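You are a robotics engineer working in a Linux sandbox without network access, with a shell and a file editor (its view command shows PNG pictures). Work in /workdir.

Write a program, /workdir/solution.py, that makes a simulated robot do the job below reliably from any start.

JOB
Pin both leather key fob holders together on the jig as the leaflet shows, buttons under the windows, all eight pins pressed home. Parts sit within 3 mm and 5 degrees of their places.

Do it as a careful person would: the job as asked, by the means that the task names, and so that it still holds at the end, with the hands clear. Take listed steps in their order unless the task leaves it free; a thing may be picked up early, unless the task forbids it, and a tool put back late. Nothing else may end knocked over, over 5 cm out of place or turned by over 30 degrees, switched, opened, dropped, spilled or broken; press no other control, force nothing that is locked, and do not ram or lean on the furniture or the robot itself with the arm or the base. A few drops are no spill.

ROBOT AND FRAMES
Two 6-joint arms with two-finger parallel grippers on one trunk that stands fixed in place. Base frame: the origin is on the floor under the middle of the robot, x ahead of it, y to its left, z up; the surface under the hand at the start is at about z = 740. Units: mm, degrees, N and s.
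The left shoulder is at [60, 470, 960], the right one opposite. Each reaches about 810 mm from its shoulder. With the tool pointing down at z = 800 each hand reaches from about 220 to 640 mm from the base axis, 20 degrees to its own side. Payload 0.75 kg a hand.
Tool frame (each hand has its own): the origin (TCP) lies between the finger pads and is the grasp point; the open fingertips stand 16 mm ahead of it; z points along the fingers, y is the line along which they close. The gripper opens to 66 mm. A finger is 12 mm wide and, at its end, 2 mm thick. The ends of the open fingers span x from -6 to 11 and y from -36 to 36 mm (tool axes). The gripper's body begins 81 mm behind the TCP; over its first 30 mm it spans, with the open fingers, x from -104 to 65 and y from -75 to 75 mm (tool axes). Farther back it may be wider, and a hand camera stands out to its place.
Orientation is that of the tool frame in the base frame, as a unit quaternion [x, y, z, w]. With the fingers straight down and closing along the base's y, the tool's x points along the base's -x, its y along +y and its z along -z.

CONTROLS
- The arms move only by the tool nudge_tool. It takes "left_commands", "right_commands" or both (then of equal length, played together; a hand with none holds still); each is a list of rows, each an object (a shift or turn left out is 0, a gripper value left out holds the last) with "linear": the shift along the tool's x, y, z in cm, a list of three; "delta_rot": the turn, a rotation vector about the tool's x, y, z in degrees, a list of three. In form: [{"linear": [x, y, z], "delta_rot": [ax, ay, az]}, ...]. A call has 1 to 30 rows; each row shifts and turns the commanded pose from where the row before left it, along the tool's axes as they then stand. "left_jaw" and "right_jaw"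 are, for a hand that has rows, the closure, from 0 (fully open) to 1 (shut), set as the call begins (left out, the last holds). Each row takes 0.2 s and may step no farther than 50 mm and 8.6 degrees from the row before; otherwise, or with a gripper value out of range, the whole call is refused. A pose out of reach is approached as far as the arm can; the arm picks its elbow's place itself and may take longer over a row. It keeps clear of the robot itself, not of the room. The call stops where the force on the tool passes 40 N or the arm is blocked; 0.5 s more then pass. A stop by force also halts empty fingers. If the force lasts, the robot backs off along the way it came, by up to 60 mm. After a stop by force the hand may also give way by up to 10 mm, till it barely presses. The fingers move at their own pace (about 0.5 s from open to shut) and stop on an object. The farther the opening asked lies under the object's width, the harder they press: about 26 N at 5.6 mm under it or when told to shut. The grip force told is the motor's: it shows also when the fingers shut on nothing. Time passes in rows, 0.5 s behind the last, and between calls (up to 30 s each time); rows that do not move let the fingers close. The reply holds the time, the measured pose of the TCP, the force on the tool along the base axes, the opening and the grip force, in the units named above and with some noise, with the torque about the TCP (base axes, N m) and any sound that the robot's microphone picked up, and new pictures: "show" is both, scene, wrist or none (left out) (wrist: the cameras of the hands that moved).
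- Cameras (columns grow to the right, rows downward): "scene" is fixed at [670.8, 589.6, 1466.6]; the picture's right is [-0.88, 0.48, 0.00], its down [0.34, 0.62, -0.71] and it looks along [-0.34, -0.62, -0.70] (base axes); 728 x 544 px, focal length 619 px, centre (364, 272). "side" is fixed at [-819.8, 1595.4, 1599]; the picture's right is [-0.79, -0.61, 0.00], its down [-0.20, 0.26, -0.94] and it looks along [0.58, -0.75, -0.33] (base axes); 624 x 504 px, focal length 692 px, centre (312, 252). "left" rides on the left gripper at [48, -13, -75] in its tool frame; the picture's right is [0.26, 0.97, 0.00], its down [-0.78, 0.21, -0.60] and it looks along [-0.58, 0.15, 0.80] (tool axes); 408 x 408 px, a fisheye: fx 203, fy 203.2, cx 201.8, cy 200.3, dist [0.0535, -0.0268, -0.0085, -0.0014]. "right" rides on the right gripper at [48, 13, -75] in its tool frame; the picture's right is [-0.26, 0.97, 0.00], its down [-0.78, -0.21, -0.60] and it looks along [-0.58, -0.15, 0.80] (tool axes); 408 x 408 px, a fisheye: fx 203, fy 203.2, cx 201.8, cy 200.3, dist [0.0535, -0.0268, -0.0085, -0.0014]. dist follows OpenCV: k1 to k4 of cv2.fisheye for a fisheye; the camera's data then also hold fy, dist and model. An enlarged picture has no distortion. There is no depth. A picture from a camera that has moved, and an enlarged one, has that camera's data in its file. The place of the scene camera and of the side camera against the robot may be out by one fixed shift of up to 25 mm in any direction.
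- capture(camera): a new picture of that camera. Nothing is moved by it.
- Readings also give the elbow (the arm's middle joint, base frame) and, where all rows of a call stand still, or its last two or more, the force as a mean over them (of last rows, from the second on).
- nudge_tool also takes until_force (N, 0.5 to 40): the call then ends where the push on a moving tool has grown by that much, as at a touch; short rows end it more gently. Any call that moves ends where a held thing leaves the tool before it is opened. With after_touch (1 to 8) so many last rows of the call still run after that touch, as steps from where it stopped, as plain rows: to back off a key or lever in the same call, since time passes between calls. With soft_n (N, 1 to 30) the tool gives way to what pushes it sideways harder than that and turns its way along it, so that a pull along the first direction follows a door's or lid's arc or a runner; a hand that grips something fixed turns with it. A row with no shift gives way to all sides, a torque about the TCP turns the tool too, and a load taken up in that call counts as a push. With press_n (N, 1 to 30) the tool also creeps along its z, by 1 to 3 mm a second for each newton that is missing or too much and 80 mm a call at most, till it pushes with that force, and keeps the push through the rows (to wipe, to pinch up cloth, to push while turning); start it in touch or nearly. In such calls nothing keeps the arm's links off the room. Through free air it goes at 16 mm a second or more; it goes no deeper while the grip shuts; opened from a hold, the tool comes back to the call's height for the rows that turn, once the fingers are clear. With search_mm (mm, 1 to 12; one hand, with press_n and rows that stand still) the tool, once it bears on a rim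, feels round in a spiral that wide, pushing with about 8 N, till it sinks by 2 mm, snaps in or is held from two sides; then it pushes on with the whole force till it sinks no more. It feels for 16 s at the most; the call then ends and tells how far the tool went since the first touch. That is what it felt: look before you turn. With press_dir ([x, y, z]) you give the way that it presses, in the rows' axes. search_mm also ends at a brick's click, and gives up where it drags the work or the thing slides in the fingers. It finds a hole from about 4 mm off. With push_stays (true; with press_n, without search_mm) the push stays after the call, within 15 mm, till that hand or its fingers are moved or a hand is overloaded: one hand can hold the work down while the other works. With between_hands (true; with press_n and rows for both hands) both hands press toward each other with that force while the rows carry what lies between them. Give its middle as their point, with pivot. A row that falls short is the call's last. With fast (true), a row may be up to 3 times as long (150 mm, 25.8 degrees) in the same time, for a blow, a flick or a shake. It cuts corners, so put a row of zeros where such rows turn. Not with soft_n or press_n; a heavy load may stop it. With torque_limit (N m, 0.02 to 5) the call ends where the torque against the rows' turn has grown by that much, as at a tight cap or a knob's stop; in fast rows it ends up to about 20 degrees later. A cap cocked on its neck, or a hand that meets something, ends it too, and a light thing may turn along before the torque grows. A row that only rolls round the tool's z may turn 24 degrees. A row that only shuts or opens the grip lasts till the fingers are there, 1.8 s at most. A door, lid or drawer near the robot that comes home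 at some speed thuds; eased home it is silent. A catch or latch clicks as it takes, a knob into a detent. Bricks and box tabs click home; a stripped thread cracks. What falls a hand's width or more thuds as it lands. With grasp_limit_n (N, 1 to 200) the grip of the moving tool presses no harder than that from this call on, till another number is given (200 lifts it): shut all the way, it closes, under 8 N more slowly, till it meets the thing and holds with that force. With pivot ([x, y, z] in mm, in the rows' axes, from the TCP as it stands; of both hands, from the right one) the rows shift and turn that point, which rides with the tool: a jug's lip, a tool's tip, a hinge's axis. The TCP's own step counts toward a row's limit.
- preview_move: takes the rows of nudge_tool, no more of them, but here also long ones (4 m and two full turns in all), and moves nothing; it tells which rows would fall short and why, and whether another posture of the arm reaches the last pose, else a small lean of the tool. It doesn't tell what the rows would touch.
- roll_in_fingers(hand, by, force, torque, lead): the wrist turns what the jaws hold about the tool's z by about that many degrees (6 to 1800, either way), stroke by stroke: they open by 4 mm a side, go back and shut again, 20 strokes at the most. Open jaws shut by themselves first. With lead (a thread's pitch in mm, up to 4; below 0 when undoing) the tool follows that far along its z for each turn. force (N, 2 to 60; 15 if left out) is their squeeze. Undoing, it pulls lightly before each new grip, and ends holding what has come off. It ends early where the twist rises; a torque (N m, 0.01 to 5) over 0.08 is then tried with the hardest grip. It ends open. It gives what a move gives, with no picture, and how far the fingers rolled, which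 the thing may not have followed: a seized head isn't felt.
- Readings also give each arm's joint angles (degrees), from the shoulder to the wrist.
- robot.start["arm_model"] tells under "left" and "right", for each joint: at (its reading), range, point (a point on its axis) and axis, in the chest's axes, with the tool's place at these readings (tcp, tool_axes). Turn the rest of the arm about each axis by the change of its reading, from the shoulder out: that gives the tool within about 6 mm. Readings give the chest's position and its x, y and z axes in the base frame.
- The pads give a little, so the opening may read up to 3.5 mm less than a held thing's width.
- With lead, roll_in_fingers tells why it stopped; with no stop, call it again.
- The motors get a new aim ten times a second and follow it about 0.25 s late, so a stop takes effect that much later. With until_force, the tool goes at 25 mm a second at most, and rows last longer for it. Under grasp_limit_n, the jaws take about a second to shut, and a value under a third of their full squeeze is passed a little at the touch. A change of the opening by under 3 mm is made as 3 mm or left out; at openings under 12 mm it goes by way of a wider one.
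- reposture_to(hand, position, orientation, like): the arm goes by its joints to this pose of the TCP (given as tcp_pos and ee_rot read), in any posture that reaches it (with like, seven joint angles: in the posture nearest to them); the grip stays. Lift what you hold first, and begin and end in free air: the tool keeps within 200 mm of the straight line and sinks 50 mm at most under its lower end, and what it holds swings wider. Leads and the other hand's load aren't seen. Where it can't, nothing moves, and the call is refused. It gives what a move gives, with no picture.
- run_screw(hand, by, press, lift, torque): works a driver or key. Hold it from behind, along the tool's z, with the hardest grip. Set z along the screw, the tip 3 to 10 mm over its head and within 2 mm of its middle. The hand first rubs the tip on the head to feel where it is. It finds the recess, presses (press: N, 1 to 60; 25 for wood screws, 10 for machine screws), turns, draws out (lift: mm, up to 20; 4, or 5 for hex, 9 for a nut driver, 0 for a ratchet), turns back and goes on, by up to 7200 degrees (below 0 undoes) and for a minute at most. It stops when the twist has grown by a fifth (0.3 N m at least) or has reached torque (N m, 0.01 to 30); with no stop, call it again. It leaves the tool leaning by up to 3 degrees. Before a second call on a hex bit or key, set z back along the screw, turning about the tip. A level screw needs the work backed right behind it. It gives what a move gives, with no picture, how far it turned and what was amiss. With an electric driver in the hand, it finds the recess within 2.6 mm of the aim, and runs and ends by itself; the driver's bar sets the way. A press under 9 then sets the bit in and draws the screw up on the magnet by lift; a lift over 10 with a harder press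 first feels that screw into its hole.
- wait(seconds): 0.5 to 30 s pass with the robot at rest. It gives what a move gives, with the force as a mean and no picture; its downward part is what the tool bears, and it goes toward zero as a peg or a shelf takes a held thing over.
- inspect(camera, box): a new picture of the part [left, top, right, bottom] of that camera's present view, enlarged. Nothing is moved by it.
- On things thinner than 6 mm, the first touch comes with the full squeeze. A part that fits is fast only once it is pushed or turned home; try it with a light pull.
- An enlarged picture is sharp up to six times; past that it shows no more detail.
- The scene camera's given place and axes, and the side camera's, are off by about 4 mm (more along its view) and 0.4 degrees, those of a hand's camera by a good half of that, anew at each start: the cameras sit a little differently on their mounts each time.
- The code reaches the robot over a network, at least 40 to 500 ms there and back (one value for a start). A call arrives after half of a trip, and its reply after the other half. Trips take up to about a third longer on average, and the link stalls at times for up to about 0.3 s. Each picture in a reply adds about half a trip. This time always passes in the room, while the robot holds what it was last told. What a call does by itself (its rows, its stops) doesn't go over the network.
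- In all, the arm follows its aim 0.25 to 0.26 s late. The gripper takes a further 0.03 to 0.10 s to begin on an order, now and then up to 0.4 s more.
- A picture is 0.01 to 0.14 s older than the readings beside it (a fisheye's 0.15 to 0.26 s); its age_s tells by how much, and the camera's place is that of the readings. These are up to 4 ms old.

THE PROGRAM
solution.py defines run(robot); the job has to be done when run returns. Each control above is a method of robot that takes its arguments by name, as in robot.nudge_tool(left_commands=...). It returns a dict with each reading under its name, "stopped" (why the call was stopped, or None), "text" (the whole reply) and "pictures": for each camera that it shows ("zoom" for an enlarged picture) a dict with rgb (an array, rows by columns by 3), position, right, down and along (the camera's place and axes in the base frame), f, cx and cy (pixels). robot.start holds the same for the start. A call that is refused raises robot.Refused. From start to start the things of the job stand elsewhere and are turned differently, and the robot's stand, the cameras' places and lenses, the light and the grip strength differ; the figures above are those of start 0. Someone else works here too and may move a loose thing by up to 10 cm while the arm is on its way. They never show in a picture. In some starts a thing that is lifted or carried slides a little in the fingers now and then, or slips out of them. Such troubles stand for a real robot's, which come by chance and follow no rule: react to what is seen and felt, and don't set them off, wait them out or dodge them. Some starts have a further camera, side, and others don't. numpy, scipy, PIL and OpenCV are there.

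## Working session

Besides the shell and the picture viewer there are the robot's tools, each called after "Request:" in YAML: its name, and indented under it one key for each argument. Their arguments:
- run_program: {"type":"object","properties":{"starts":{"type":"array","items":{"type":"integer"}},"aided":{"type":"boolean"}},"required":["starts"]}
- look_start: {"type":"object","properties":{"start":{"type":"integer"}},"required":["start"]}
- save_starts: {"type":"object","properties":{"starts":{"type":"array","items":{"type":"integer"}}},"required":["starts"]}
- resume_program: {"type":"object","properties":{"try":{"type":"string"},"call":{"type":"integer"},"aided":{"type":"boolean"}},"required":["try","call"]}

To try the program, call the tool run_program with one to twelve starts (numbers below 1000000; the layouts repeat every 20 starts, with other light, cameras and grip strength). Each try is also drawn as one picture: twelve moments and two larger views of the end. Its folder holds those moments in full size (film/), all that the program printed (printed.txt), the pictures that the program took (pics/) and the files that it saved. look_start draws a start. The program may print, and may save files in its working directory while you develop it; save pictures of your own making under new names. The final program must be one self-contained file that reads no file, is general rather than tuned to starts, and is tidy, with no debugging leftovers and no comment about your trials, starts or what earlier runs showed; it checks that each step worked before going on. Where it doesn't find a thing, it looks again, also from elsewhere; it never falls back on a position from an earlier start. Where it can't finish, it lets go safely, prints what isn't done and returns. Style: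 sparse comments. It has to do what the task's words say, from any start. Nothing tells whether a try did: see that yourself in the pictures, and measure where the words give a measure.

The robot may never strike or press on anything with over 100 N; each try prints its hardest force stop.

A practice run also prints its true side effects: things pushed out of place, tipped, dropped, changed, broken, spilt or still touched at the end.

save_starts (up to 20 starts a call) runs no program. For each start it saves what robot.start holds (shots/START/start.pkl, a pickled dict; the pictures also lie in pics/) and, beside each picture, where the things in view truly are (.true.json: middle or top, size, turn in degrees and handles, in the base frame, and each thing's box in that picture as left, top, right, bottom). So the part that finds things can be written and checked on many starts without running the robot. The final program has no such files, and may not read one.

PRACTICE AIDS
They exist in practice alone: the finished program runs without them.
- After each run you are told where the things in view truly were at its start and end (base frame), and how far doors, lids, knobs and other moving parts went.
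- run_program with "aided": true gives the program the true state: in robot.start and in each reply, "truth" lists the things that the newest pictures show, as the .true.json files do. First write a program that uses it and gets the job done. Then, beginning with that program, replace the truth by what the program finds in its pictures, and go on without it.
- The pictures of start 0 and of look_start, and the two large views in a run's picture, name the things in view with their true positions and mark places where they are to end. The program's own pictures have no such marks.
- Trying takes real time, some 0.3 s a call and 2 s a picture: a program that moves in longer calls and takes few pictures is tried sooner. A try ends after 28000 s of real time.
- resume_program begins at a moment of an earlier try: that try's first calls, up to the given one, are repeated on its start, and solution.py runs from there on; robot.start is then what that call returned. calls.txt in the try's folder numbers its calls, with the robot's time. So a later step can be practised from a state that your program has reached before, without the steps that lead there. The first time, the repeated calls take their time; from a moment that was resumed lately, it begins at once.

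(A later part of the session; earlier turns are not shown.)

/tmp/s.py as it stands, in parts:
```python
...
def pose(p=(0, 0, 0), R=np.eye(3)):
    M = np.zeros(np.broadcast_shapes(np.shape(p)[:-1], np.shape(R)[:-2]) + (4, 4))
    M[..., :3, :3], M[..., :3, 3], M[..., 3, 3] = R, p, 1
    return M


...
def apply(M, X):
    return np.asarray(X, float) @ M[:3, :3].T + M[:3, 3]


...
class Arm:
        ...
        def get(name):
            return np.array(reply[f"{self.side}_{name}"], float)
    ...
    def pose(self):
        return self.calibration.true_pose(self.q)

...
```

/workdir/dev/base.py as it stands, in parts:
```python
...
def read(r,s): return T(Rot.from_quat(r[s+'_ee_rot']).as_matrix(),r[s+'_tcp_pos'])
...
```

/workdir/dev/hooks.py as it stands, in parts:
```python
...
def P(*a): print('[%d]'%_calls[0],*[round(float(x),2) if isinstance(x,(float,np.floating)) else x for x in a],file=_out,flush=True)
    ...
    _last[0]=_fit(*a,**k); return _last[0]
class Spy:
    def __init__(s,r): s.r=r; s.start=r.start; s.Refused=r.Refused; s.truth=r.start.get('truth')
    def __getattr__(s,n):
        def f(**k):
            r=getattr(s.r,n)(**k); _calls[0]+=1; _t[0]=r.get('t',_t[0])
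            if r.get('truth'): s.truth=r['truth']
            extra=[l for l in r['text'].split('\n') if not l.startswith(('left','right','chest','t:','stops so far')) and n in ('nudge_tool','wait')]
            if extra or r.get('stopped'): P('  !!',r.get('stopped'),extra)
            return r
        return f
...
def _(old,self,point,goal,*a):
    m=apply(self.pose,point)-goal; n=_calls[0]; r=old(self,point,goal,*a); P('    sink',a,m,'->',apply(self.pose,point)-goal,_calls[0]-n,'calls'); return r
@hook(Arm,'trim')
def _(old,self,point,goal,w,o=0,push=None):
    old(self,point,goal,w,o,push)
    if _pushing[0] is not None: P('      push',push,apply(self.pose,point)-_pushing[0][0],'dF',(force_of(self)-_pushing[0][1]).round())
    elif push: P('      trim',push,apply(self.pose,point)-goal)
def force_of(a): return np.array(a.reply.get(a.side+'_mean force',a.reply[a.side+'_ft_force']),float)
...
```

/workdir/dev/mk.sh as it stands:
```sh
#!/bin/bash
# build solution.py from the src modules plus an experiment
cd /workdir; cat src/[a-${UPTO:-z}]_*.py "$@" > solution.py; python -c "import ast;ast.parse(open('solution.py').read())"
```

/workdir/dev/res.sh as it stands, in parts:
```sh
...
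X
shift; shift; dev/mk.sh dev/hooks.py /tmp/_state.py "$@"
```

```bash
cd /workdir; python - <<'X'
s=open('dev/hooks.py').read()
s=s.replace("""            if r.get('truth'): s.truth=r['truth']
""","""            if r.get('truth'): s.truth=r['truth']; truth_log(r['truth'])
""")
s=s.replace("class Spy:","""_known=[]
def truth_log(tr):
    tr=tr['things'] if isinstance(tr,dict) else tr
    held=[a.pose@a.hold for a in JOB[0].bench.arms if a.held] if JOB[0] else []
    for t in tr:
        c=np.array(t.get('centre',t.get('top',[0,0,0])),float); y=t.get('yaw',0) or 0; ti=t.get('tilt',0) or 0
        if any(n==t['name'] and np.abs(c-k).max()<1.5 and (abs((y-ky+180)%360-180)<1.5 or ('pin' in n and (ti<30 or ti>150))) and abs(ti-kt)<2.5 for n,k,ky,kt in _known): continue
        if any(np.linalg.norm(M[:3,3]-c)<22 for M in held) and c[2]>800: continue
        _known.append((t['name'],c,y,ti))
        if _calls[0]>0: P('      truth',t['name'],c,'yaw',y,'tilt',ti)
class Spy:""")
s=s.replace("def __init__(s,r): s.r=r; s.start=r.start; s.Refused=r.Refused; s.truth=r.start.get('truth')","def __init__(s,r):\n        s.r=r; s.start=r.start; s.Refused=r.Refused; s.truth=r.start.get('truth')\n        if s.truth: truth_log(s.truth)")
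s=s.replace("""    m=apply(self.pose,point)-goal; n=_calls[0]; r=old(self,point,goal,*a); P('    sink',a,m,'->',apply(self.pose,point)-goal,_calls[0]-n,'calls'); return r""",
"""    m=apply(self.pose,point)-goal; n=_calls[0]; _trail[0]=[]
    try: return old(self,point,goal,*a)
    finally: P('    sink',a,m,'->',apply(self.pose,point)-goal,_calls[0]-n,'calls',np.array(_trail[0])-goal[2]); _trail[0]=None
_trail=[None]""")
s=s.replace("""    old(self,point,goal,w,o,push)
""","""    old(self,point,goal,w,o,push)
    if _trail[0] is not None: _trail[0].append(apply(self.pose,point)[2])
""")
open('dev/hooks.py','w').write(s)
X
grep -n "truth" runs/036_start6/calls.txt | head -3; head -c 1500 runs/036_start6/calls.txt; dev/mk.sh dev/hooks.py
```

```text
1 3.4 s nudge_tool
2 6.9 s nudge_tool
3 7.2 s capture
4 15.1 s nudge_tool
5 17.2 s nudge_tool
6 18.6 s wait
7 18.9 s capture
8 19.6 s inspect
9 21.2 s nudge_tool
10 22.6 s wait
11 23.0 s capture
12 24.2 s inspect
13 25.3 s inspect
14 26.1 s inspect
15 27.2 s inspect
16 28.1 s inspect
17 29.2 s inspect
18 33.0 s nudge_tool
19 34.4 s wait
20 34.8 s capture
21 35.8 s inspect
22 37.1 s inspect
23 37.9 s inspect
24 38.9 s inspect
25 39.6 s inspect
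26 40.3 s inspect
27 44.0 s nudge_tool
28 45.4 s wait
29 45.8 s capture
30 46.8 s inspect
31 50.5 s nudge_tool
32 51.9 s wait
33 52.3 s capture
34 59.8 s nudge_tool
35 62.3 s nudge_tool
36 69.5 s nudge_tool
37 71.5 s nudge_tool
38 72.9 s wait
39 73.2 s capture
40 74.0 s inspect
41 75.4 s nudge_tool
42 76.7 s wait
43 77.2 s capture
44 78.1 s inspect
45 78.8 s inspect
46 82.8 s nudge_tool
47 84.2 s wait
48 84.6 s capture
49 87.8 s nudge_tool
50 89.2 s wait
51 89.5 s capture
52 93.2 s nudge_tool
53 94.6 s wait
54 95.0 s capture
55 99.8 s nudge_tool
56 101.2 s wait
57 101.6 s capture
58 102.3 s inspect
59 104.1 s wait
60 105.8 s nudge_tool
61 113.4 s nudge_tool
62 117.2 s nudge_tool
63 118.6 s wait
64 119.0 s capture
65 119.6 s inspect
66 121.4 s nudge_tool
67 122.7 s nudge_tool
68 124.1 s nudge_tool
69 125.4 s nudge_tool
70 126.8 s wait
71 127.2 s capture
72 127.8 s inspect
73 130.0 s nudge_tool
74 131.7 s nudge_tool
75 133.4 s nudge_tool
76 135.4 s nudge_tool
77 137.1 s nudge_tool
78 141.9 s nudge_tool
79 143.3 s wait
80 143.7 s capture
81
```

Request:
run_program:
  starts: [5,8,17,18,19,20,23,32,33,35,31,27]
  aided: true

```text
start 5: the program ran to its end; ended at 167 s after 110 calls; force stops 0; side effects: none; picture: runs/037_start5/film.png
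truly, at the start (base frame, mm): plain shell middle [505.0, 120.0, 763.0], turned 0.0 degrees; car remote middle [360.0, 133.0, 761.0], turned 102.0 degrees; ring welt middle [489.0, 208.0, 761.0], turned 0.0 degrees; window shell middle [505.0, 296.0, 765.0], turned 0.0 degrees; plain shell middle [505.0, -190.0, 763.0], turned 0.0 degrees; car remote middle [577.0, -25.0, 761.0], turned -66.0 degrees; ring welt middle [489.0, -278.0, 761.0], turned 0.0 degrees; window shell middle [505.0, -366.0, 765.0], turned 0.0 degrees; stitching pin middle [439.0, 310.0, 758.0], turned 68.0 degrees; stitching pin middle [303.0, 148.0, 758.0], turned 85.0 degrees; stitching pin middle [588.0, 322.0, 752.0], turned -6.0 degrees; stitching pin middle [291.0, 33.0, 746.0], turned 84.0 degrees; stitching pin middle [370.0, -109.0, 758.0], turned 42.0 degrees; stitching pin middle [429.0, -203.0, 758.0], turned -76.0 degrees; stitching pin middle [392.0, -331.0, 758.0], turned 20.0 degrees; stitching pin middle [302.0, -180.0, 752.0], turned -167.0 degrees
truly, at the end (base frame, mm): plain shell middle [474.0, 35.0, 788.0], turned -1.0 degrees; car remote middle [360.0, 133.0, 761.0], turned 102.0 degrees; ring welt middle [489.0, 208.0, 761.0], turned 0.0 degrees; window shell middle [505.0, 296.0, 765.0], turned 0.0 degrees; plain shell middle [505.0, -190.0, 763.0], turned 0.0 degrees; car remote middle [577.0, -25.0, 761.0], turned -66.0 degrees; ring welt middle [489.0, -278.0, 761.0], turned 0.0 degrees; window shell middle [505.0, -366.0, 765.0], turned 0.0 degrees; stitching pin middle [439.0, 310.0, 758.0], turned 68.0 degrees; stitching pin middle [303.0, 148.0, 758.0], turned 85.0 degrees; stitching pin middle [589.0, 322.0, 752.0], turned 7.0 degrees; stitching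 pin middle [291.0, 33.0, 746.0], turned 84.0 degrees; stitching pin middle [347.0, -42.0, 758.0], turned -119.0 degrees; stitching pin middle [429.0, -203.0, 758.0], turned -76.0 degrees; stitching pin middle [392.0, -331.0, 758.0], turned 20.0 degrees; stitching pin middle [302.0, -180.0, 752.0], turned -169.0 degrees
Trying again: the left arm was stopped on its way.

start 8: the program ran to its end; ended at 1799 s after 1124 calls; force stops 0; side effects: none; picture: runs/037_start8/film.png
truly, at the start (base frame, mm): plain shell middle [505.0, 120.0, 763.0], turned 0.0 degrees; car remote middle [358.0, 97.0, 761.0], turned -76.0 degrees; ring welt middle [488.0, 208.0, 761.0], turned 0.0 degrees; window shell middle [505.0, 296.0, 765.0], turned 0.0 degrees; plain shell middle [505.0, -190.0, 763.0], turned 0.0 degrees; car remote middle [348.0, -178.0, 761.0], turned -74.0 degrees; ring welt middle [489.0, -278.0, 761.0], turned 0.0 degrees; window shell middle [505.0, -366.0, 765.0], turned 0.0 degrees; stitching pin middle [321.0, 227.0, 758.0], turned 103.0 degrees; stitching pin middle [412.0, 337.0, 758.0], turned 92.0 degrees; stitching pin middle [577.0, 200.0, 758.0], turned -24.0 degrees; stitching pin middle [457.0, 348.0, 752.0], turned 110.0 degrees; stitching pin middle [344.0, -111.0, 758.0], turned -83.0 degrees; stitching pin middle [430.0, -196.0, 758.0], turned 17.0 degrees; stitching pin middle [437.0, -348.0, 758.0], turned -21.0 degrees; stitching pin middle [315.0, -122.0, 758.0], turned 161.0 degrees
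truly, at the end (base frame, mm): plain shell middle [462.0, 22.0, 783.0], turned 0.0 degrees; car remote middle [461.0, 21.0, 791.0], turned 0.0 degrees; ring welt middle [445.0, 21.0, 790.0], turned 0.0 degrees; window shell middle [461.0, 21.0, 798.0], turned 0.0 degrees; plain shell middle [462.0, -91.0, 783.0], turned 0.0 degrees; car remote middle [462.0, -91.0, 791.0], turned 0.0 degrees; ring welt middle [445.0, -91.0, 790.0], turned 0.0 degrees; window shell middle [461.0, -90.0, 798.0], turned 0.0 degrees; stitching pin middle [425.0, -112.0, 797.0], turned 153.0 degrees; stitching pin middle [498.0, -112.0, 797.0], turned 135.0 degrees; stitching pin middle [425.0, 43.0, 797.0], turned 100.0 degrees; stitching pin middle [498.0, 43.0, 797.0], turned 115.0 degrees; stitching pin middle [425.0, -69.0, 797.0], turned 166.0 degrees; stitching pin middle [425.0, 0.0, 797.0], turned 174.0 degrees; stitching pin middle [498.0, -69.0, 797.0], turned -163.0 degrees; stitching pin middle [498.0, 0.0, 797.0], turned 146.0 degrees
Both holders are pinned, all eight pins home.

start 17: the program ran to its end; ended at 454 s after 324 calls; force stops 0; side effects: none; picture: runs/037_start17/film.png
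truly, at the start (base frame, mm): plain shell middle [555.0, 120.0, 763.0], turned 0.0 degrees; car remote middle [626.0, 5.0, 761.0], turned 28.0 degrees; ring welt middle [539.0, 208.0, 761.0], turned 0.0 degrees; window shell middle [555.0, 296.0, 765.0], turned 0.0 degrees; plain shell middle [555.0, -190.0, 763.0], turned 0.0 degrees; car remote middle [392.0, -160.0, 761.0], turned -88.0 degrees; ring welt middle [539.0, -278.0, 761.0], turned 0.0 degrees; window shell middle [555.0, -366.0, 765.0], turned 0.0 degrees; stitching pin middle [343.0, 269.0, 746.0], turned -89.0 degrees; stitching pin middle [418.0, 341.0, 758.0], turned 69.0 degrees; stitching pin middle [373.0, 20.0, 758.0], turned -7.0 degrees; stitching pin middle [354.0, -38.0, 758.0], turned 88.0 degrees; stitching pin middle [407.0, 5.0, 758.0], turned 173.0 degrees; stitching pin middle [427.0, -348.0, 758.0], turned -108.0 degrees; stitching pin middle [440.0, -283.0, 758.0], turned -110.0 degrees; stitching pin middle [383.0, -400.0, 758.0], turned 5.0 degrees
truly, at the end (base frame, mm): plain shell middle [511.0, 21.0, 783.0], turned 0.0 degrees; car remote middle [626.0, 5.0, 761.0], turned 28.0 degrees; ring welt middle [539.0, 208.0, 761.0], turned 0.0 degrees; window shell middle [555.0, 296.0, 765.0], turned 0.0 degrees; plain shell middle [510.0, -92.0, 783.0], turned 0.0 degrees; car remote middle [392.0, -160.0, 761.0], turned -88.0 degrees; ring welt middle [539.0, -278.0, 761.0], turned 0.0 degrees; window shell middle [555.0, -366.0, 765.0], turned 0.0 degrees; stitching pin middle [343.0, 269.0, 746.0], turned -89.0 degrees; stitching pin middle [419.0, 341.0, 758.0], turned -3.0 degrees; stitching pin middle [373.0, 22.0, 758.0], turned 76.0 degrees; stitching pin middle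 [356.0, -38.0, 758.0], turned 15.0 degrees; stitching pin middle [433.0, -79.0, 758.0], turned -174.0 degrees; stitching pin middle [428.0, -348.0, 758.0], turned -32.0 degrees; stitching pin middle [441.0, -283.0, 758.0], turned -33.0 degrees; stitching pin middle [383.0, -398.0, 758.0], turned 94.0 degrees
Trying again: the brass pin is no longer where it was.
Trying again: the brass pin is no longer where it was.
Trying again: the brass pin is no longer where it was.
Trying again: the right hand was held up.
Trying again: the black remote is out of reach.
Trying again: the black remote is out of reach.
Trying again: the black remote is out of reach.
Trying again: the black remote is out of reach.
Trying again: the black remote is out of reach.
Trying again: the black remote is out of reach.
Trying again: the black remote is out of reach.
Trying again: the black remote is out of reach.
Trying again: the black remote is out of reach.
Trying again: the black remote is out of reach.
Not done: the brown welt is not on the jig; the tan window shell is not on the jig; the brown welt is not on the jig; the green window shell is not on the jig; the black remote is not on the jig; the blue remote is not on the jig; 8 of the eight pins are not pressed home.

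start 18: the program ran to its end; ended at 1714 s after 1147 calls; force stops 0; side effects: none; picture: runs/037_start18/film.png
truly, at the start (base frame, mm): plain shell middle [505.0, 120.0, 763.0], turned 0.0 degrees; car remote middle [577.0, 27.0, 761.0], turned -173.0 degrees; ring welt middle [488.0, 208.0, 761.0], turned 0.0 degrees; window shell middle [505.0, 296.0, 765.0], turned 0.0 degrees; plain shell middle [505.0, -190.0, 763.0], turned 0.0 degrees; car remote middle [581.0, -98.0, 761.0], turned -123.0 degrees; ring welt middle [489.0, -278.0, 761.0], turned 0.0 degrees; window shell middle [505.0, -366.0, 765.0], turned 0.0 degrees; stitching pin middle [323.0, -133.0, 758.0], turned -28.0 degrees; stitching pin middle [298.0, 175.0, 758.0], turned 55.0 degrees; stitching pin middle [307.0, 82.0, 758.0], turned 11.0 degrees; stitching pin middle [375.0, 366.0, 746.0], turned 35.0 degrees; stitching pin middle [371.0, -163.0, 758.0], turned 27.0 degrees; stitching pin middle [401.0, -308.0, 758.0], turned 63.0 degrees; stitching pin middle [438.0, -220.0, 758.0], turned 13.0 degrees; stitching pin middle [382.0, -423.0, 758.0], turned 3.0 degrees
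truly, at the end (base frame, mm): plain shell middle [462.0, 21.0, 783.0], turned 0.0 degrees; car remote middle [461.0, 21.0, 791.0], turned 0.0 degrees; ring welt middle [445.0, 21.0, 790.0], turned 0.0 degrees; window shell middle [461.0, 21.0, 798.0], turned 0.0 degrees; plain shell middle [462.0, -91.0, 783.0], turned 0.0 degrees; car remote middle [462.0, -90.0, 791.0], turned 0.0 degrees; ring welt middle [445.0, -91.0, 790.0], turned 0.0 degrees; window shell middle [461.0, -91.0, 798.0], turned 0.0 degrees; stitching pin middle [425.0, 43.0, 797.0], turned -164.0 degrees; stitching pin middle [425.0, 0.0, 797.0], turned 144.0 degrees; stitching pin middle [498.0, 0.0, 797.0], turned 175.0 degrees; stitching pin middle [425.0, -112.0, 797.0], turned 128.0 degrees; stitching pin middle [498.0, -112.0, 797.0], turned -164.0 degrees; stitching pin middle [498.0, 43.0, 797.0], turned -173.0 degrees; stitching pin middle [498.0, -69.0, 797.0], turned 167.0 degrees; stitching pin middle [425.0, -69.0, 797.0], turned -144.0 degrees
Both holders are pinned, all eight pins home.

start 19: the program ran to its end; ended at 1899 s after 1169 calls; force stops 0; side effects: none; picture: runs/037_start19/film.png
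truly, at the start (base frame, mm): plain shell middle [505.0, 120.0, 763.0], turned 0.0 degrees; car remote middle [342.0, 79.0, 761.0], turned -11.0 degrees; ring welt middle [489.0, 208.0, 761.0], turned 0.0 degrees; window shell middle [505.0, 296.0, 765.0], turned 0.0 degrees; plain shell middle [505.0, -190.0, 763.0], turned 0.0 degrees; car remote middle [370.0, -185.0, 761.0], turned 0.0 degrees; ring welt middle [489.0, -278.0, 761.0], turned 0.0 degrees; window shell middle [505.0, -366.0, 765.0], turned 0.0 degrees; stitching pin middle [298.0, -26.0, 758.0], turned -157.0 degrees; stitching pin middle [318.0, 386.0, 746.0], turned -155.0 degrees; stitching pin middle [543.0, 352.0, 751.0], turned 97.0 degrees; stitching pin middle [373.0, 226.0, 758.0], turned -59.0 degrees; stitching pin middle [403.0, -282.0, 758.0], turned -24.0 degrees; stitching pin middle [430.0, -219.0, 758.0], turned 3.0 degrees; stitching pin middle [355.0, -55.0, 758.0], turned 121.0 degrees; stitching pin middle [330.0, -391.0, 758.0], turned 34.0 degrees
truly, at the end (base frame, mm): plain shell middle [462.0, 21.0, 783.0], turned 0.0 degrees; car remote middle [462.0, 21.0, 791.0], turned 0.0 degrees; ring welt middle [445.0, 21.0, 790.0], turned 0.0 degrees; window shell middle [462.0, 21.0, 798.0], turned 0.0 degrees; plain shell middle [462.0, -91.0, 783.0], turned 0.0 degrees; car remote middle [462.0, -91.0, 791.0], turned 0.0 degrees; ring welt middle [445.0, -91.0, 790.0], turned 0.0 degrees; window shell middle [462.0, -91.0, 798.0], turned 0.0 degrees; stitching pin middle [426.0, -1.0, 797.0], turned 175.0 degrees; stitching pin middle [425.0, -70.0, 797.0], turned -45.0 degrees; stitching pin middle [499.0, -1.0, 797.0], turned 176.0 degrees; stitching pin middle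 [425.0, -113.0, 797.0], turned -174.0 degrees; stitching pin middle [426.0, 42.0, 797.0], turned -133.0 degrees; stitching pin middle [498.0, -70.0, 797.0], turned -161.0 degrees; stitching pin middle [499.0, 42.0, 797.0], turned 116.0 degrees; stitching pin middle [498.0, -113.0, 797.0], turned 165.0 degrees
Both holders are pinned, all eight pins home.

start 20: the program ran to its end; ended at 2598 s after 1522 calls; force stops 0; side effects: none; picture: runs/037_start20/film.png
truly, at the start (base frame, mm): plain shell middle [505.0, 120.0, 763.0], turned 0.0 degrees; car remote middle [557.0, -73.0, 761.0], turned 94.0 degrees; ring welt middle [489.0, 208.0, 761.0], turned 0.0 degrees; window shell middle [505.0, 296.0, 765.0], turned 0.0 degrees; plain shell middle [505.0, -190.0, 763.0], turned 0.0 degrees; car remote middle [363.0, -210.0, 761.0], turned -68.0 degrees; ring welt middle [489.0, -278.0, 761.0], turned 0.0 degrees; window shell middle [505.0, -366.0, 765.0], turned 0.0 degrees; stitching pin middle [293.0, -10.0, 746.0], turned 180.0 degrees; stitching pin middle [301.0, 251.0, 751.0], turned -159.0 degrees; stitching pin middle [580.0, 147.0, 758.0], turned 2.0 degrees; stitching pin middle [297.0, 12.0, 746.0], turned -163.0 degrees; stitching pin middle [541.0, 2.0, 758.0], turned 38.0 degrees; stitching pin middle [369.0, -86.0, 758.0], turned -91.0 degrees; stitching pin middle [605.0, -350.0, 746.0], turned 79.0 degrees; stitching pin middle [287.0, -338.0, 746.0], turned 180.0 degrees
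truly, at the end (base frame, mm): plain shell middle [462.0, 22.0, 783.0], turned 0.0 degrees; car remote middle [462.0, 22.0, 791.0], turned 0.0 degrees; ring welt middle [445.0, 22.0, 790.0], turned 0.0 degrees; window shell middle [461.0, 22.0, 798.0], turned 0.0 degrees; plain shell middle [462.0, -90.0, 783.0], turned 0.0 degrees; car remote middle [462.0, -90.0, 791.0], turned 0.0 degrees; ring welt middle [445.0, -90.0, 790.0], turned 0.0 degrees; window shell middle [462.0, -90.0, 798.0], turned 0.0 degrees; stitching pin middle [425.0, 0.0, 797.0], turned -26.0 degrees; stitching pin middle [425.0, -69.0, 797.0], turned 176.0 degrees; stitching pin middle [498.0, 0.0, 797.0], turned 175.0 degrees; stitching pin middle [425.0, -112.0, 797.0], turned -26.0 degrees; stitching pin middle [498.0, 43.0, 797.0], turned -133.0 degrees; stitching pin middle [498.0, -69.0, 797.0], turned 175.0 degrees; stitching pin middle [425.0, 43.0, 797.0], turned -134.0 degrees; stitching pin middle [498.0, -112.0, 797.0], turned -44.0 degrees
Trying again: the brass pin is no longer where it was.
Trying again: the pin was held up 2 mm into its hole.
Trying again: the tan window shell is not where it was laid.
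Trying again: the pin was held up 2 mm into its hole.
Trying again: the brass pin needs another grasp.
Trying again: the right hand was held up.
Both holders are pinned, all eight pins home.

start 23: the program ran to its end; ended at 1777 s after 1236 calls; force stops 0; side effects: none; picture: runs/037_start23/film.png
truly, at the start (base frame, mm): plain shell middle [505.0, 120.0, 763.0], turned 0.0 degrees; car remote middle [390.0, 112.0, 761.0], turned -15.0 degrees; ring welt middle [489.0, 208.0, 761.0], turned 0.0 degrees; window shell middle [505.0, 296.0, 765.0], turned 0.0 degrees; plain shell middle [505.0, -190.0, 763.0], turned 0.0 degrees; car remote middle [345.0, -66.0, 761.0], turned -119.0 degrees; ring welt middle [489.0, -278.0, 761.0], turned 0.0 degrees; window shell middle [505.0, -366.0, 765.0], turned 0.0 degrees; stitching pin middle [343.0, 354.0, 751.0], turned 85.0 degrees; stitching pin middle [411.0, 328.0, 758.0], turned 5.0 degrees; stitching pin middle [283.0, 203.0, 746.0], turned -121.0 degrees; stitching pin middle [403.0, 279.0, 758.0], turned -73.0 degrees; stitching pin middle [599.0, -203.0, 746.0], turned -76.0 degrees; stitching pin middle [617.0, -331.0, 746.0], turned -178.0 degrees; stitching pin middle [387.0, -206.0, 758.0], turned 77.0 degrees; stitching pin middle [422.0, -405.0, 758.0], turned -29.0 degrees
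truly, at the end (base frame, mm): plain shell middle [462.0, 21.0, 783.0], turned 0.0 degrees; car remote middle [462.0, 21.0, 791.0], turned 0.0 degrees; ring welt middle [445.0, 21.0, 790.0], turned 0.0 degrees; window shell middle [462.0, 21.0, 798.0], turned 0.0 degrees; plain shell middle [462.0, -91.0, 783.0], turned 0.0 degrees; car remote middle [462.0, -91.0, 791.0], turned 0.0 degrees; ring welt middle [445.0, -91.0, 790.0], turned 0.0 degrees; window shell middle [462.0, -91.0, 798.0], turned 0.0 degrees; stitching pin middle [425.0, 43.0, 797.0], turned 66.0 degrees; stitching pin middle [498.0, 42.0, 797.0], turned 96.0 degrees; stitching pin middle [425.0, 0.0, 797.0], turned -155.0 degrees; stitching pin middle [498.0, 0.0, 797.0], turned 174.0 degrees; stitching pin middle [425.0, -112.0, 797.0], turned -77.0 degrees; stitching pin middle [425.0, -69.0, 797.0], turned 66.0 degrees; stitching pin middle [498.0, -69.0, 797.0], turned -95.0 degrees; stitching pin middle [498.0, -112.0, 797.0], turned -165.0 degrees
Trying again: the pin missed its hole.
Both holders are pinned, all eight pins home.

start 32: the program ran to its end; ended at 1189 s after 804 calls; force stops 0; side effects: none; picture: runs/037_start32/film.png
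truly, at the start (base frame, mm): plain shell middle [505.0, 70.0, 763.0], turned 0.0 degrees; car remote middle [348.0, 11.0, 761.0], turned -13.0 degrees; ring welt middle [489.0, 158.0, 761.0], turned 0.0 degrees; window shell middle [505.0, 246.0, 765.0], turned 0.0 degrees; plain shell middle [505.0, -240.0, 763.0], turned 0.0 degrees; car remote middle [347.0, -242.0, 761.0], turned 56.0 degrees; ring welt middle [489.0, -328.0, 761.0], turned 0.0 degrees; window shell middle [505.0, -416.0, 765.0], turned 0.0 degrees; stitching pin middle [409.0, 212.0, 758.0], turned 174.0 degrees; stitching pin middle [434.0, 244.0, 758.0], turned 75.0 degrees; stitching pin middle [396.0, 253.0, 758.0], turned 84.0 degrees; stitching pin middle [291.0, 111.0, 746.0], turned 146.0 degrees; stitching pin middle [588.0, -322.0, 752.0], turned 0.0 degrees; stitching pin middle [557.0, -143.0, 758.0], turned -57.0 degrees; stitching pin middle [419.0, -405.0, 758.0], turned -150.0 degrees; stitching pin middle [298.0, -385.0, 746.0], turned -178.0 degrees
truly, at the end (base frame, mm): plain shell middle [461.0, -28.0, 783.0], turned 0.0 degrees; car remote middle [461.0, -28.0, 791.0], turned 0.0 degrees; ring welt middle [444.0, -28.0, 790.0], turned 0.0 degrees; window shell middle [461.0, -28.0, 798.0], turned 0.0 degrees; plain shell middle [462.0, -141.0, 783.0], turned 0.0 degrees; car remote middle [461.0, -140.0, 791.0], turned 1.0 degrees; ring welt middle [444.0, -140.0, 790.0], turned -1.0 degrees; window shell middle [499.0, -234.0, 760.0], turned 0.0 degrees; stitching pin middle [409.0, 210.0, 758.0], turned -103.0 degrees; stitching pin middle [436.0, 244.0, 758.0], turned -8.0 degrees; stitching pin middle [398.0, 253.0, 758.0], turned -1.0 degrees; stitching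 pin middle [291.0, 111.0, 746.0], turned 146.0 degrees; stitching pin middle [589.0, -321.0, 752.0], turned 24.0 degrees; stitching pin middle [347.0, -95.0, 758.0], turned -118.0 degrees; stitching pin middle [420.0, -406.0, 758.0], turned -67.0 degrees; stitching pin middle [298.0, -385.0, 746.0], turned -178.0 degrees
Trying again: the right arm was stopped on its way.
Trying again: the green window shell did not budge.
Trying again: the green window shell needs another grasp.
Trying again: the green window shell did not budge.
Trying again: the green window shell did not budge.
Trying again: the green window shell did not budge.
Trying again: the green window shell did not budge.
Not done: the green window shell is not on the jig; 8 of the eight pins are not pressed home.

start 33: the program ran to its end; ended at 2437 s after 1575 calls; force stops 0; side effects: none; picture: runs/037_start33/film.png
truly, at the start (base frame, mm): plain shell middle [605.0, 120.0, 763.0], turned 0.0 degrees; car remote middle [464.0, 141.0, 761.0], turned -32.0 degrees; ring welt middle [589.0, 208.0, 761.0], turned 0.0 degrees; window shell middle [605.0, 296.0, 765.0], turned 0.0 degrees; plain shell middle [605.0, -190.0, 763.0], turned 0.0 degrees; car remote middle [450.0, -98.0, 761.0], turned 61.0 degrees; ring welt middle [589.0, -278.0, 761.0], turned 0.0 degrees; window shell middle [605.0, -366.0, 765.0], turned 0.0 degrees; stitching pin middle [732.0, 246.0, 746.0], turned 95.0 degrees; stitching pin middle [399.0, 55.0, 751.0], turned 59.0 degrees; stitching pin middle [417.0, 250.0, 758.0], turned -64.0 degrees; stitching pin middle [542.0, 288.0, 758.0], turned -7.0 degrees; stitching pin middle [645.0, -97.0, 758.0], turned -83.0 degrees; stitching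 pin middle [485.0, -279.0, 758.0], turned -18.0 degrees; stitching pin middle [450.0, -191.0, 758.0], turned 70.0 degrees; stitching pin middle [400.0, -112.0, 758.0], turned -74.0 degrees
truly, at the end (base frame, mm): plain shell middle [560.0, 21.0, 783.0], turned 0.0 degrees; car remote middle [559.0, 21.0, 791.0], turned 0.0 degrees; ring welt middle [544.0, 22.0, 790.0], turned 0.0 degrees; window shell middle [583.0, 63.0, 780.0], turned -5.0 degrees; plain shell middle [562.0, -92.0, 783.0], turned 0.0 degrees; car remote middle [562.0, -92.0, 791.0], turned 0.0 degrees; ring welt middle [547.0, -92.0, 790.0], turned 0.0 degrees; window shell middle [565.0, -108.0, 801.0], turned 0.0 degrees; stitching pin middle [732.0, 246.0, 746.0], turned 95.0 degrees; stitching pin middle [398.0, 55.0, 751.0], turned 97.0 degrees; stitching pin middle [417.0, 250.0, 758.0], turned -63.0 degrees; stitching pin middle [480.0, 85.0, 758.0], turned 90.0 degrees; stitching pin middle [450.0, 5.0, 758.0], turned 90.0 degrees; stitching pin middle [485.0, -279.0, 758.0], turned -18.0 degrees; stitching pin middle [450.0, -191.0, 758.0], turned 70.0 degrees; stitching pin middle [400.0, -112.0, 758.0], turned -74.0 degrees
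Trying again: the brass pin is out of reach.
Trying again: the brass pin is out of reach.
Trying again: the brass pin needs another grasp.
Trying again: the brass pin needs another grasp.
Trying again: the green plain shell does not sit right.
Trying again: the black remote did not budge.
Trying again: the brown welt does not sit right.
Trying again: the brown welt does not sit right.
Trying again: the tan window shell is not where it was laid.
Trying again: the tan window shell is not where it was laid.
Trying again: the tan window shell is not where it was put.
Trying again: the black remote is not where it was put.
Trying again: the brown welt is not where it was put.
Trying again: the tan plain shell is not where it was put.
Trying again: the brown welt is no longer where it was.
Trying again: the left hand met something.
Trying again: the brown welt is no longer where it was.
Trying again: the black remote is out of reach.
Trying again: the black remote did not budge.
Trying again: the black remote did not budge.
Not done: the tan plain shell is not on the jig; the brown welt is not on the jig; the tan window shell is not on the jig; the black remote is not on the jig; 8 of the eight pins are not pressed home.

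start 35: the program ran to its end; ended at 1798 s after 1242 calls; force stops 0; side effects: none; picture: runs/037_start35/film.png
truly, at the start (base frame, mm): plain shell middle [505.0, 70.0, 763.0], turned 0.0 degrees; car remote middle [390.0, 90.0, 761.0], turned 178.0 degrees; ring welt middle [489.0, 158.0, 761.0], turned 0.0 degrees; window shell middle [505.0, 246.0, 765.0], turned 0.0 degrees; plain shell middle [505.0, -240.0, 763.0], turned 0.0 degrees; car remote middle [561.0, -112.0, 761.0], turned -149.0 degrees; ring welt middle [489.0, -328.0, 761.0], turned 0.0 degrees; window shell middle [505.0, -416.0, 765.0], turned 0.0 degrees; stitching pin middle [290.0, -130.0, 746.0], turned 99.0 degrees; stitching pin middle [383.0, 259.0, 758.0], turned -29.0 degrees; stitching pin middle [305.0, 49.0, 758.0], turned 70.0 degrees; stitching pin middle [398.0, 162.0, 758.0], turned -74.0 degrees; stitching pin middle [600.0, -169.0, 760.0], turned 14.0 degrees; stitching pin middle [601.0, -256.0, 746.0], turned -16.0 degrees; stitching pin middle [341.0, -239.0, 758.0], turned -167.0 degrees; stitching pin middle [339.0, -167.0, 758.0], turned -6.0 degrees
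truly, at the end (base frame, mm): plain shell middle [461.0, -29.0, 783.0], turned 0.0 degrees; car remote middle [462.0, -29.0, 791.0], turned 1.0 degrees; ring welt middle [445.0, -29.0, 790.0], turned 0.0 degrees; window shell middle [461.0, -29.0, 798.0], turned 0.0 degrees; plain shell middle [461.0, -141.0, 783.0], turned 0.0 degrees; car remote middle [461.0, -141.0, 791.0], turned 2.0 degrees; ring welt middle [445.0, -141.0, 790.0], turned 0.0 degrees; window shell middle [461.0, -141.0, 798.0], turned 0.0 degrees; stitching pin middle [425.0, -119.0, 797.0], turned 171.0 degrees; stitching pin middle [425.0, -7.0, 797.0], turned 107.0 degrees; stitching pin middle [498.0, -119.0, 797.0], turned 167.0 degrees; stitching pin middle [498.0, -7.0, 797.0], turned 178.0 degrees; stitching pin middle [425.0, -162.0, 797.0], turned -21.0 degrees; stitching pin middle [425.0, -50.0, 797.0], turned 37.0 degrees; stitching pin middle [498.0, -50.0, 797.0], turned -154.0 degrees; stitching pin middle [498.0, -162.0, 797.0], turned -164.0 degrees
Trying again: the brass pin is no longer where it was.
Trying again: the brass pin is no longer where it was.
Trying again: the right hand was held up.
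Both holders are pinned, all eight pins home.

start 31: the program ran to its end; ended at 603 s after 431 calls; force stops 0; side effects: none; picture: runs/037_start31/film.png
truly, at the start (base frame, mm): plain shell middle [505.0, 120.0, 763.0], turned 0.0 degrees; car remote middle [595.0, -29.0, 757.0], turned -75.0 degrees; ring welt middle [488.0, 208.0, 761.0], turned 0.0 degrees; window shell middle [505.0, 296.0, 765.0], turned 0.0 degrees; plain shell middle [505.0, -190.0, 763.0], turned 0.0 degrees; car remote middle [569.0, 44.0, 761.0], turned 21.0 degrees; ring welt middle [489.0, -278.0, 761.0], turned 0.0 degrees; window shell middle [505.0, -366.0, 765.0], turned 0.0 degrees; stitching pin middle [326.0, 348.0, 752.0], turned 74.0 degrees; stitching pin middle [588.0, 301.0, 752.0], turned -28.0 degrees; stitching pin middle [447.0, 348.0, 752.0], turned 98.0 degrees; stitching pin middle [390.0, 331.0, 758.0], turned 26.0 degrees; stitching pin middle [426.0, -212.0, 758.0], turned 12.0 degrees; stitching pin middle [619.0, -306.0, 746.0], turned -152.0 degrees; stitching pin middle [384.0, -299.0, 758.0], turned -13.0 degrees; stitching pin middle [323.0, -157.0, 758.0], turned 2.0 degrees
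truly, at the end (base frame, mm): plain shell middle [462.0, 21.0, 783.0], turned 0.0 degrees; car remote middle [605.0, -31.0, 749.0], turned -99.0 degrees; ring welt middle [489.0, 208.0, 761.0], turned 0.0 degrees; window shell middle [505.0, 296.0, 765.0], turned 0.0 degrees; plain shell middle [461.0, -91.0, 783.0], turned 0.0 degrees; car remote middle [569.0, 44.0, 761.0], turned 21.0 degrees; ring welt middle [489.0, -278.0, 761.0], turned 0.0 degrees; window shell middle [505.0, -366.0, 765.0], turned 0.0 degrees; stitching pin middle [326.0, 349.0, 752.0], turned 74.0 degrees; stitching pin middle [588.0, 301.0, 752.0], turned -49.0 degrees; stitching pin middle [447.0, 348.0, 752.0], turned 94.0 degrees; stitching pin middle [390.0, 331.0, 758.0], turned 26.0 degrees; stitching pin middle [426.0, -212.0, 758.0], turned 12.0 degrees; stitching pin middle [619.0, -306.0, 746.0], turned -152.0 degrees; stitching pin middle [384.0, -299.0, 758.0], turned -13.0 degrees; stitching pin middle [323.0, -157.0, 758.0], turned 2.0 degrees
Trying again: the green plain shell does not sit right.
Trying again: the black remote did not budge.
Trying again: the black remote is out of reach.
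Trying again: the black remote did not budge.
Trying again: the black remote is out of reach.
Trying again: the black remote did not budge.
Trying again: the black remote is out of reach.
Trying again: the black remote is out of reach.
Trying again: the black remote is out of reach.
Trying again: the black remote is out of reach.
Trying again: the black remote is out of reach.
Trying again: the black remote is out of reach.
Not done: the brown welt is not on the jig; the tan window shell is not on the jig; the brown welt is not on the jig; the green window shell is not on the jig; the black remote is not on the jig; the blue remote is not on the jig; 8 of the eight pins are not pressed home.

start 27: the program ran to its end; ended at 3124 s after 2151 calls; force stops 0; side effects: none; picture: runs/037_start27/film.png
truly, at the start (base frame, mm): plain shell middle [555.0, 70.0, 763.0], turned 0.0 degrees; car remote middle [464.0, 81.0, 761.0], turned -31.0 degrees; ring welt middle [539.0, 158.0, 761.0], turned 0.0 degrees; window shell middle [555.0, 246.0, 765.0], turned 0.0 degrees; plain shell middle [555.0, -240.0, 763.0], turned 0.0 degrees; car remote middle [420.0, -235.0, 761.0], turned 0.0 degrees; ring welt middle [539.0, -328.0, 761.0], turned 0.0 degrees; window shell middle [555.0, -416.0, 765.0], turned 0.0 degrees; stitching pin middle [346.0, 158.0, 758.0], turned -158.0 degrees; stitching pin middle [487.0, 277.0, 758.0], turned 70.0 degrees; stitching pin middle [327.0, 11.0, 746.0], turned -8.0 degrees; stitching pin middle [316.0, 98.0, 746.0], turned 9.0 degrees; stitching pin middle [429.0, -336.0, 758.0], turned 49.0 degrees; stitching pin middle [585.0, -148.0, 758.0], turned 144.0 degrees; stitching pin middle [445.0, -385.0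, 758.0], turned 105.0 degrees; stitching pin middle [351.0, -281.0, 758.0], turned 165.0 degrees
truly, at the end (base frame, mm): plain shell middle [509.0, -30.0, 783.0], turned 1.0 degrees; car remote middle [509.0, -30.0, 791.0], turned 1.0 degrees; ring welt middle [492.0, -30.0, 790.0], turned 1.0 degrees; window shell middle [509.0, -30.0, 798.0], turned 1.0 degrees; plain shell middle [511.0, -142.0, 783.0], turned 1.0 degrees; car remote middle [511.0, -142.0, 791.0], turned 2.0 degrees; ring welt middle [494.0, -142.0, 790.0], turned 1.0 degrees; window shell middle [511.0, -142.0, 798.0], turned 1.0 degrees; stitching pin middle [475.0, -164.0, 797.0], turned -153.0 degrees; stitching pin middle [472.0, -9.0, 797.0], turned 134.0 degrees; stitching pin middle [548.0, -163.0, 797.0], turned 107.0 degrees; stitching pin middle [473.0, -52.0, 797.0], turned 165.0 degrees; stitching pin middle [545.0, -8.0, 797.0], turned 117.0 degrees; stitching pin middle [546.0, -51.0, 797.0], turned -105.0 degrees; stitching pin middle [547.0, -120.0, 797.0], turned -125.0 degrees; stitching pin middle [474.0, -121.0, 797.0], turned 173.0 degrees
Trying again: the brown welt does not sit right.
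Trying again: the brown welt does not sit right.
Trying again: the brown welt does not sit right.
Trying again: the brown welt does not sit right.
Trying again: the brown welt does not sit right.
Trying again: the brown welt does not sit right.
Trying again: the tan window shell has slid in the fingers.
Trying again: the tan window shell has slid in the fingers.
Trying again: the pin was held up 3 mm into its hole.
Trying again: the pin was held up 3 mm into its hole.
Trying again: the pin was held up 3 mm into its hole.
Trying again: the pin was held up 3 mm into its hole.
Trying again: the pin was held up 2 mm into its hole.
Trying again: the pin was held up 3 mm into its hole.
Trying again: the pin was held up 7 mm into its hole.
Trying again: the pin was held up 3 mm into its hole.
Trying again: the pin was held up 2 mm into its hole.
Both holders are pinned, all eight pins home.
```

```bash
cd /workdir; tail -60 runs/037_start5/dbg.txt | cut -c1-260
```

```text
[98]     spy [ 0.05 -0.09 -0.02  0.12 -0.    0.04] ['0.93/533'] o030_spy.jpg
[98]    steered [0.09 5.79] [-0.82 -0.59 -0.09]
[100]     sink (0,) [0.04 0.05 5.49] -> [-0.23 -0.3   0.18] 2 calls [1.56 0.18]
[100]     home_in [-0.23 -0.3   0.48] -> [-0.23 -0.3   0.48] 0 calls None
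[101]     jaws 0 56.8 29.4
[102]       truth plain shell [505. 121. 780.] yaw -1.0 tilt 1
[102] LAY tan plain shell head -2 tilt 26 camz 0.4 yz 0.0
[103]       truth plain shell [474.  35. 788.] yaw -1.0 tilt 0
[103]   !! stopped in row 12 (left hand): the held thing left the tool; the commanded pose is now the measured one ['stopped in row 12 (left hand): the held thing left the tool; the commanded pose is now the measured one']
[103] TROUBLE Trying again: the left arm was stopped on its way.
[105]   hover left [-31.  54. 960.]
[108]     reg left [ 0.37  0.39  1.2  -0.01 -0.06  0.08] 0.80/577 
[109]  confirm False tan plain shell [  2.5  -5.5 760. ] 0.00/0 o031_conf.jpg
[110]  confirm True tan plain shell at [  3.8  69.6 790. ] rot [  0.4   0.1 179.3] 0.93/306 o032_conf.jpg
[110] FAILED Traceback (most recent call last):
  File "solution.py", line 2196, in run
    try: _run(job.robot)
         ~~~~^^^^^^^^^^^
  File "solution.py", line 2026, in run
    stage()
    ~~~~~^^
  File "solution.py", line 1998, in work
    self.attempt(self.advance)
    ~~~~~~~~~~~~^^^^^^^^^^^^^^
  File "solution.py", line 2054, in <lambda>
    old=getattr(cls,name); setattr(cls,name,lambda *a,**k:f(old,*a,**k)); return f
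                                                          ~^^^^^^^^^^^^
  File "solution.py", line 2182, in _
    snapshot(self); return old(self,*a)
                           ~~~^^^^^^^^^
  File "solution.py", line 1960, in attempt
    step(*what)
    ~~~~^^^^^^^
  File "solution.py", line 1981, in advance
    self.bring(at_hand)
    ~~~~~~~~~~^^^^^^^^^
  File "solution.py", line 1816, in bring
    leg = Planner(bench, bodies, self.goal_of(bodies[0])).fetch(may_finish)
  File "solution.py", line 1471, in fetch
    return self.best(lambda last: [(arm, body, grasps_for(body.kind, last))
           ~~~~~~~~~^^^^^^^^^^^^^^^^^^^^^^^^^^^^^^^^^^^^^^^^^^^^^^^^^^^^^^^
                                   for arm in self.bench.arms for body in self.bodies], (0.2, 0.8), may_finish)
                                   ^^^^^^^^^^^^^^^^^^^^^^^^^^^^^^^^^^^^^^^^^^^^^^^^^^^^^^^^^^^^^^^^^^^^^^^^^^^^
  File "solution.py", line 1465, in best
    legs += filter(None, (self.leg(arm, body, grasps, last, slack) for arm, body, grasps in choices(last)))
  File "solution.py", line 1465, in <genexpr>
    legs += filter(None, (self.leg(arm, body, grasps, last, slack) for arm, body, grasps in choices(last)))
                          ~~~~~~~~^^^^^^^^^^^^^^^^^^^^^^^^^^^^^^^^
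  File "solution.py", line 1455, in leg
    end, place = self.reach(arm, self.there if last else self.here, places, grasps[good], extra, slack)
                 ~~~~~~~~~~^^^^^^^^^^^^^^^^^^^^^^^^^^^^^^^^^^^^^^^^^^^^^^^^^^^^^^^^^^^^^^^^^^^^^^^^^^^^
  File "solution.py", line 1427, in reach
    return cheapest(arm, terrain, places @ grasps.tools[:, None], grasps.opening[:, None], extra, slack)
  File "solution.py", line 1388, in cheapest
    best = cost.argmin(1)
ValueError: attempt to get argmin of an empty sequence

[110] friction [ 0.04  0.38 -0.1  -0.24  0.33  0.06  0.15  0.75  0.35  0.07  0.13  0.16 -0.33 -0.47 -0.3 ]
[110] friction [ 0.07  0.32 -0.01  0.21 -0.09  0.03  0.09  0.82  0.48  0.16  0.15  0.05  1.09 -0.6   0.11]
[110] END cpu 23.01 t 165.8
```

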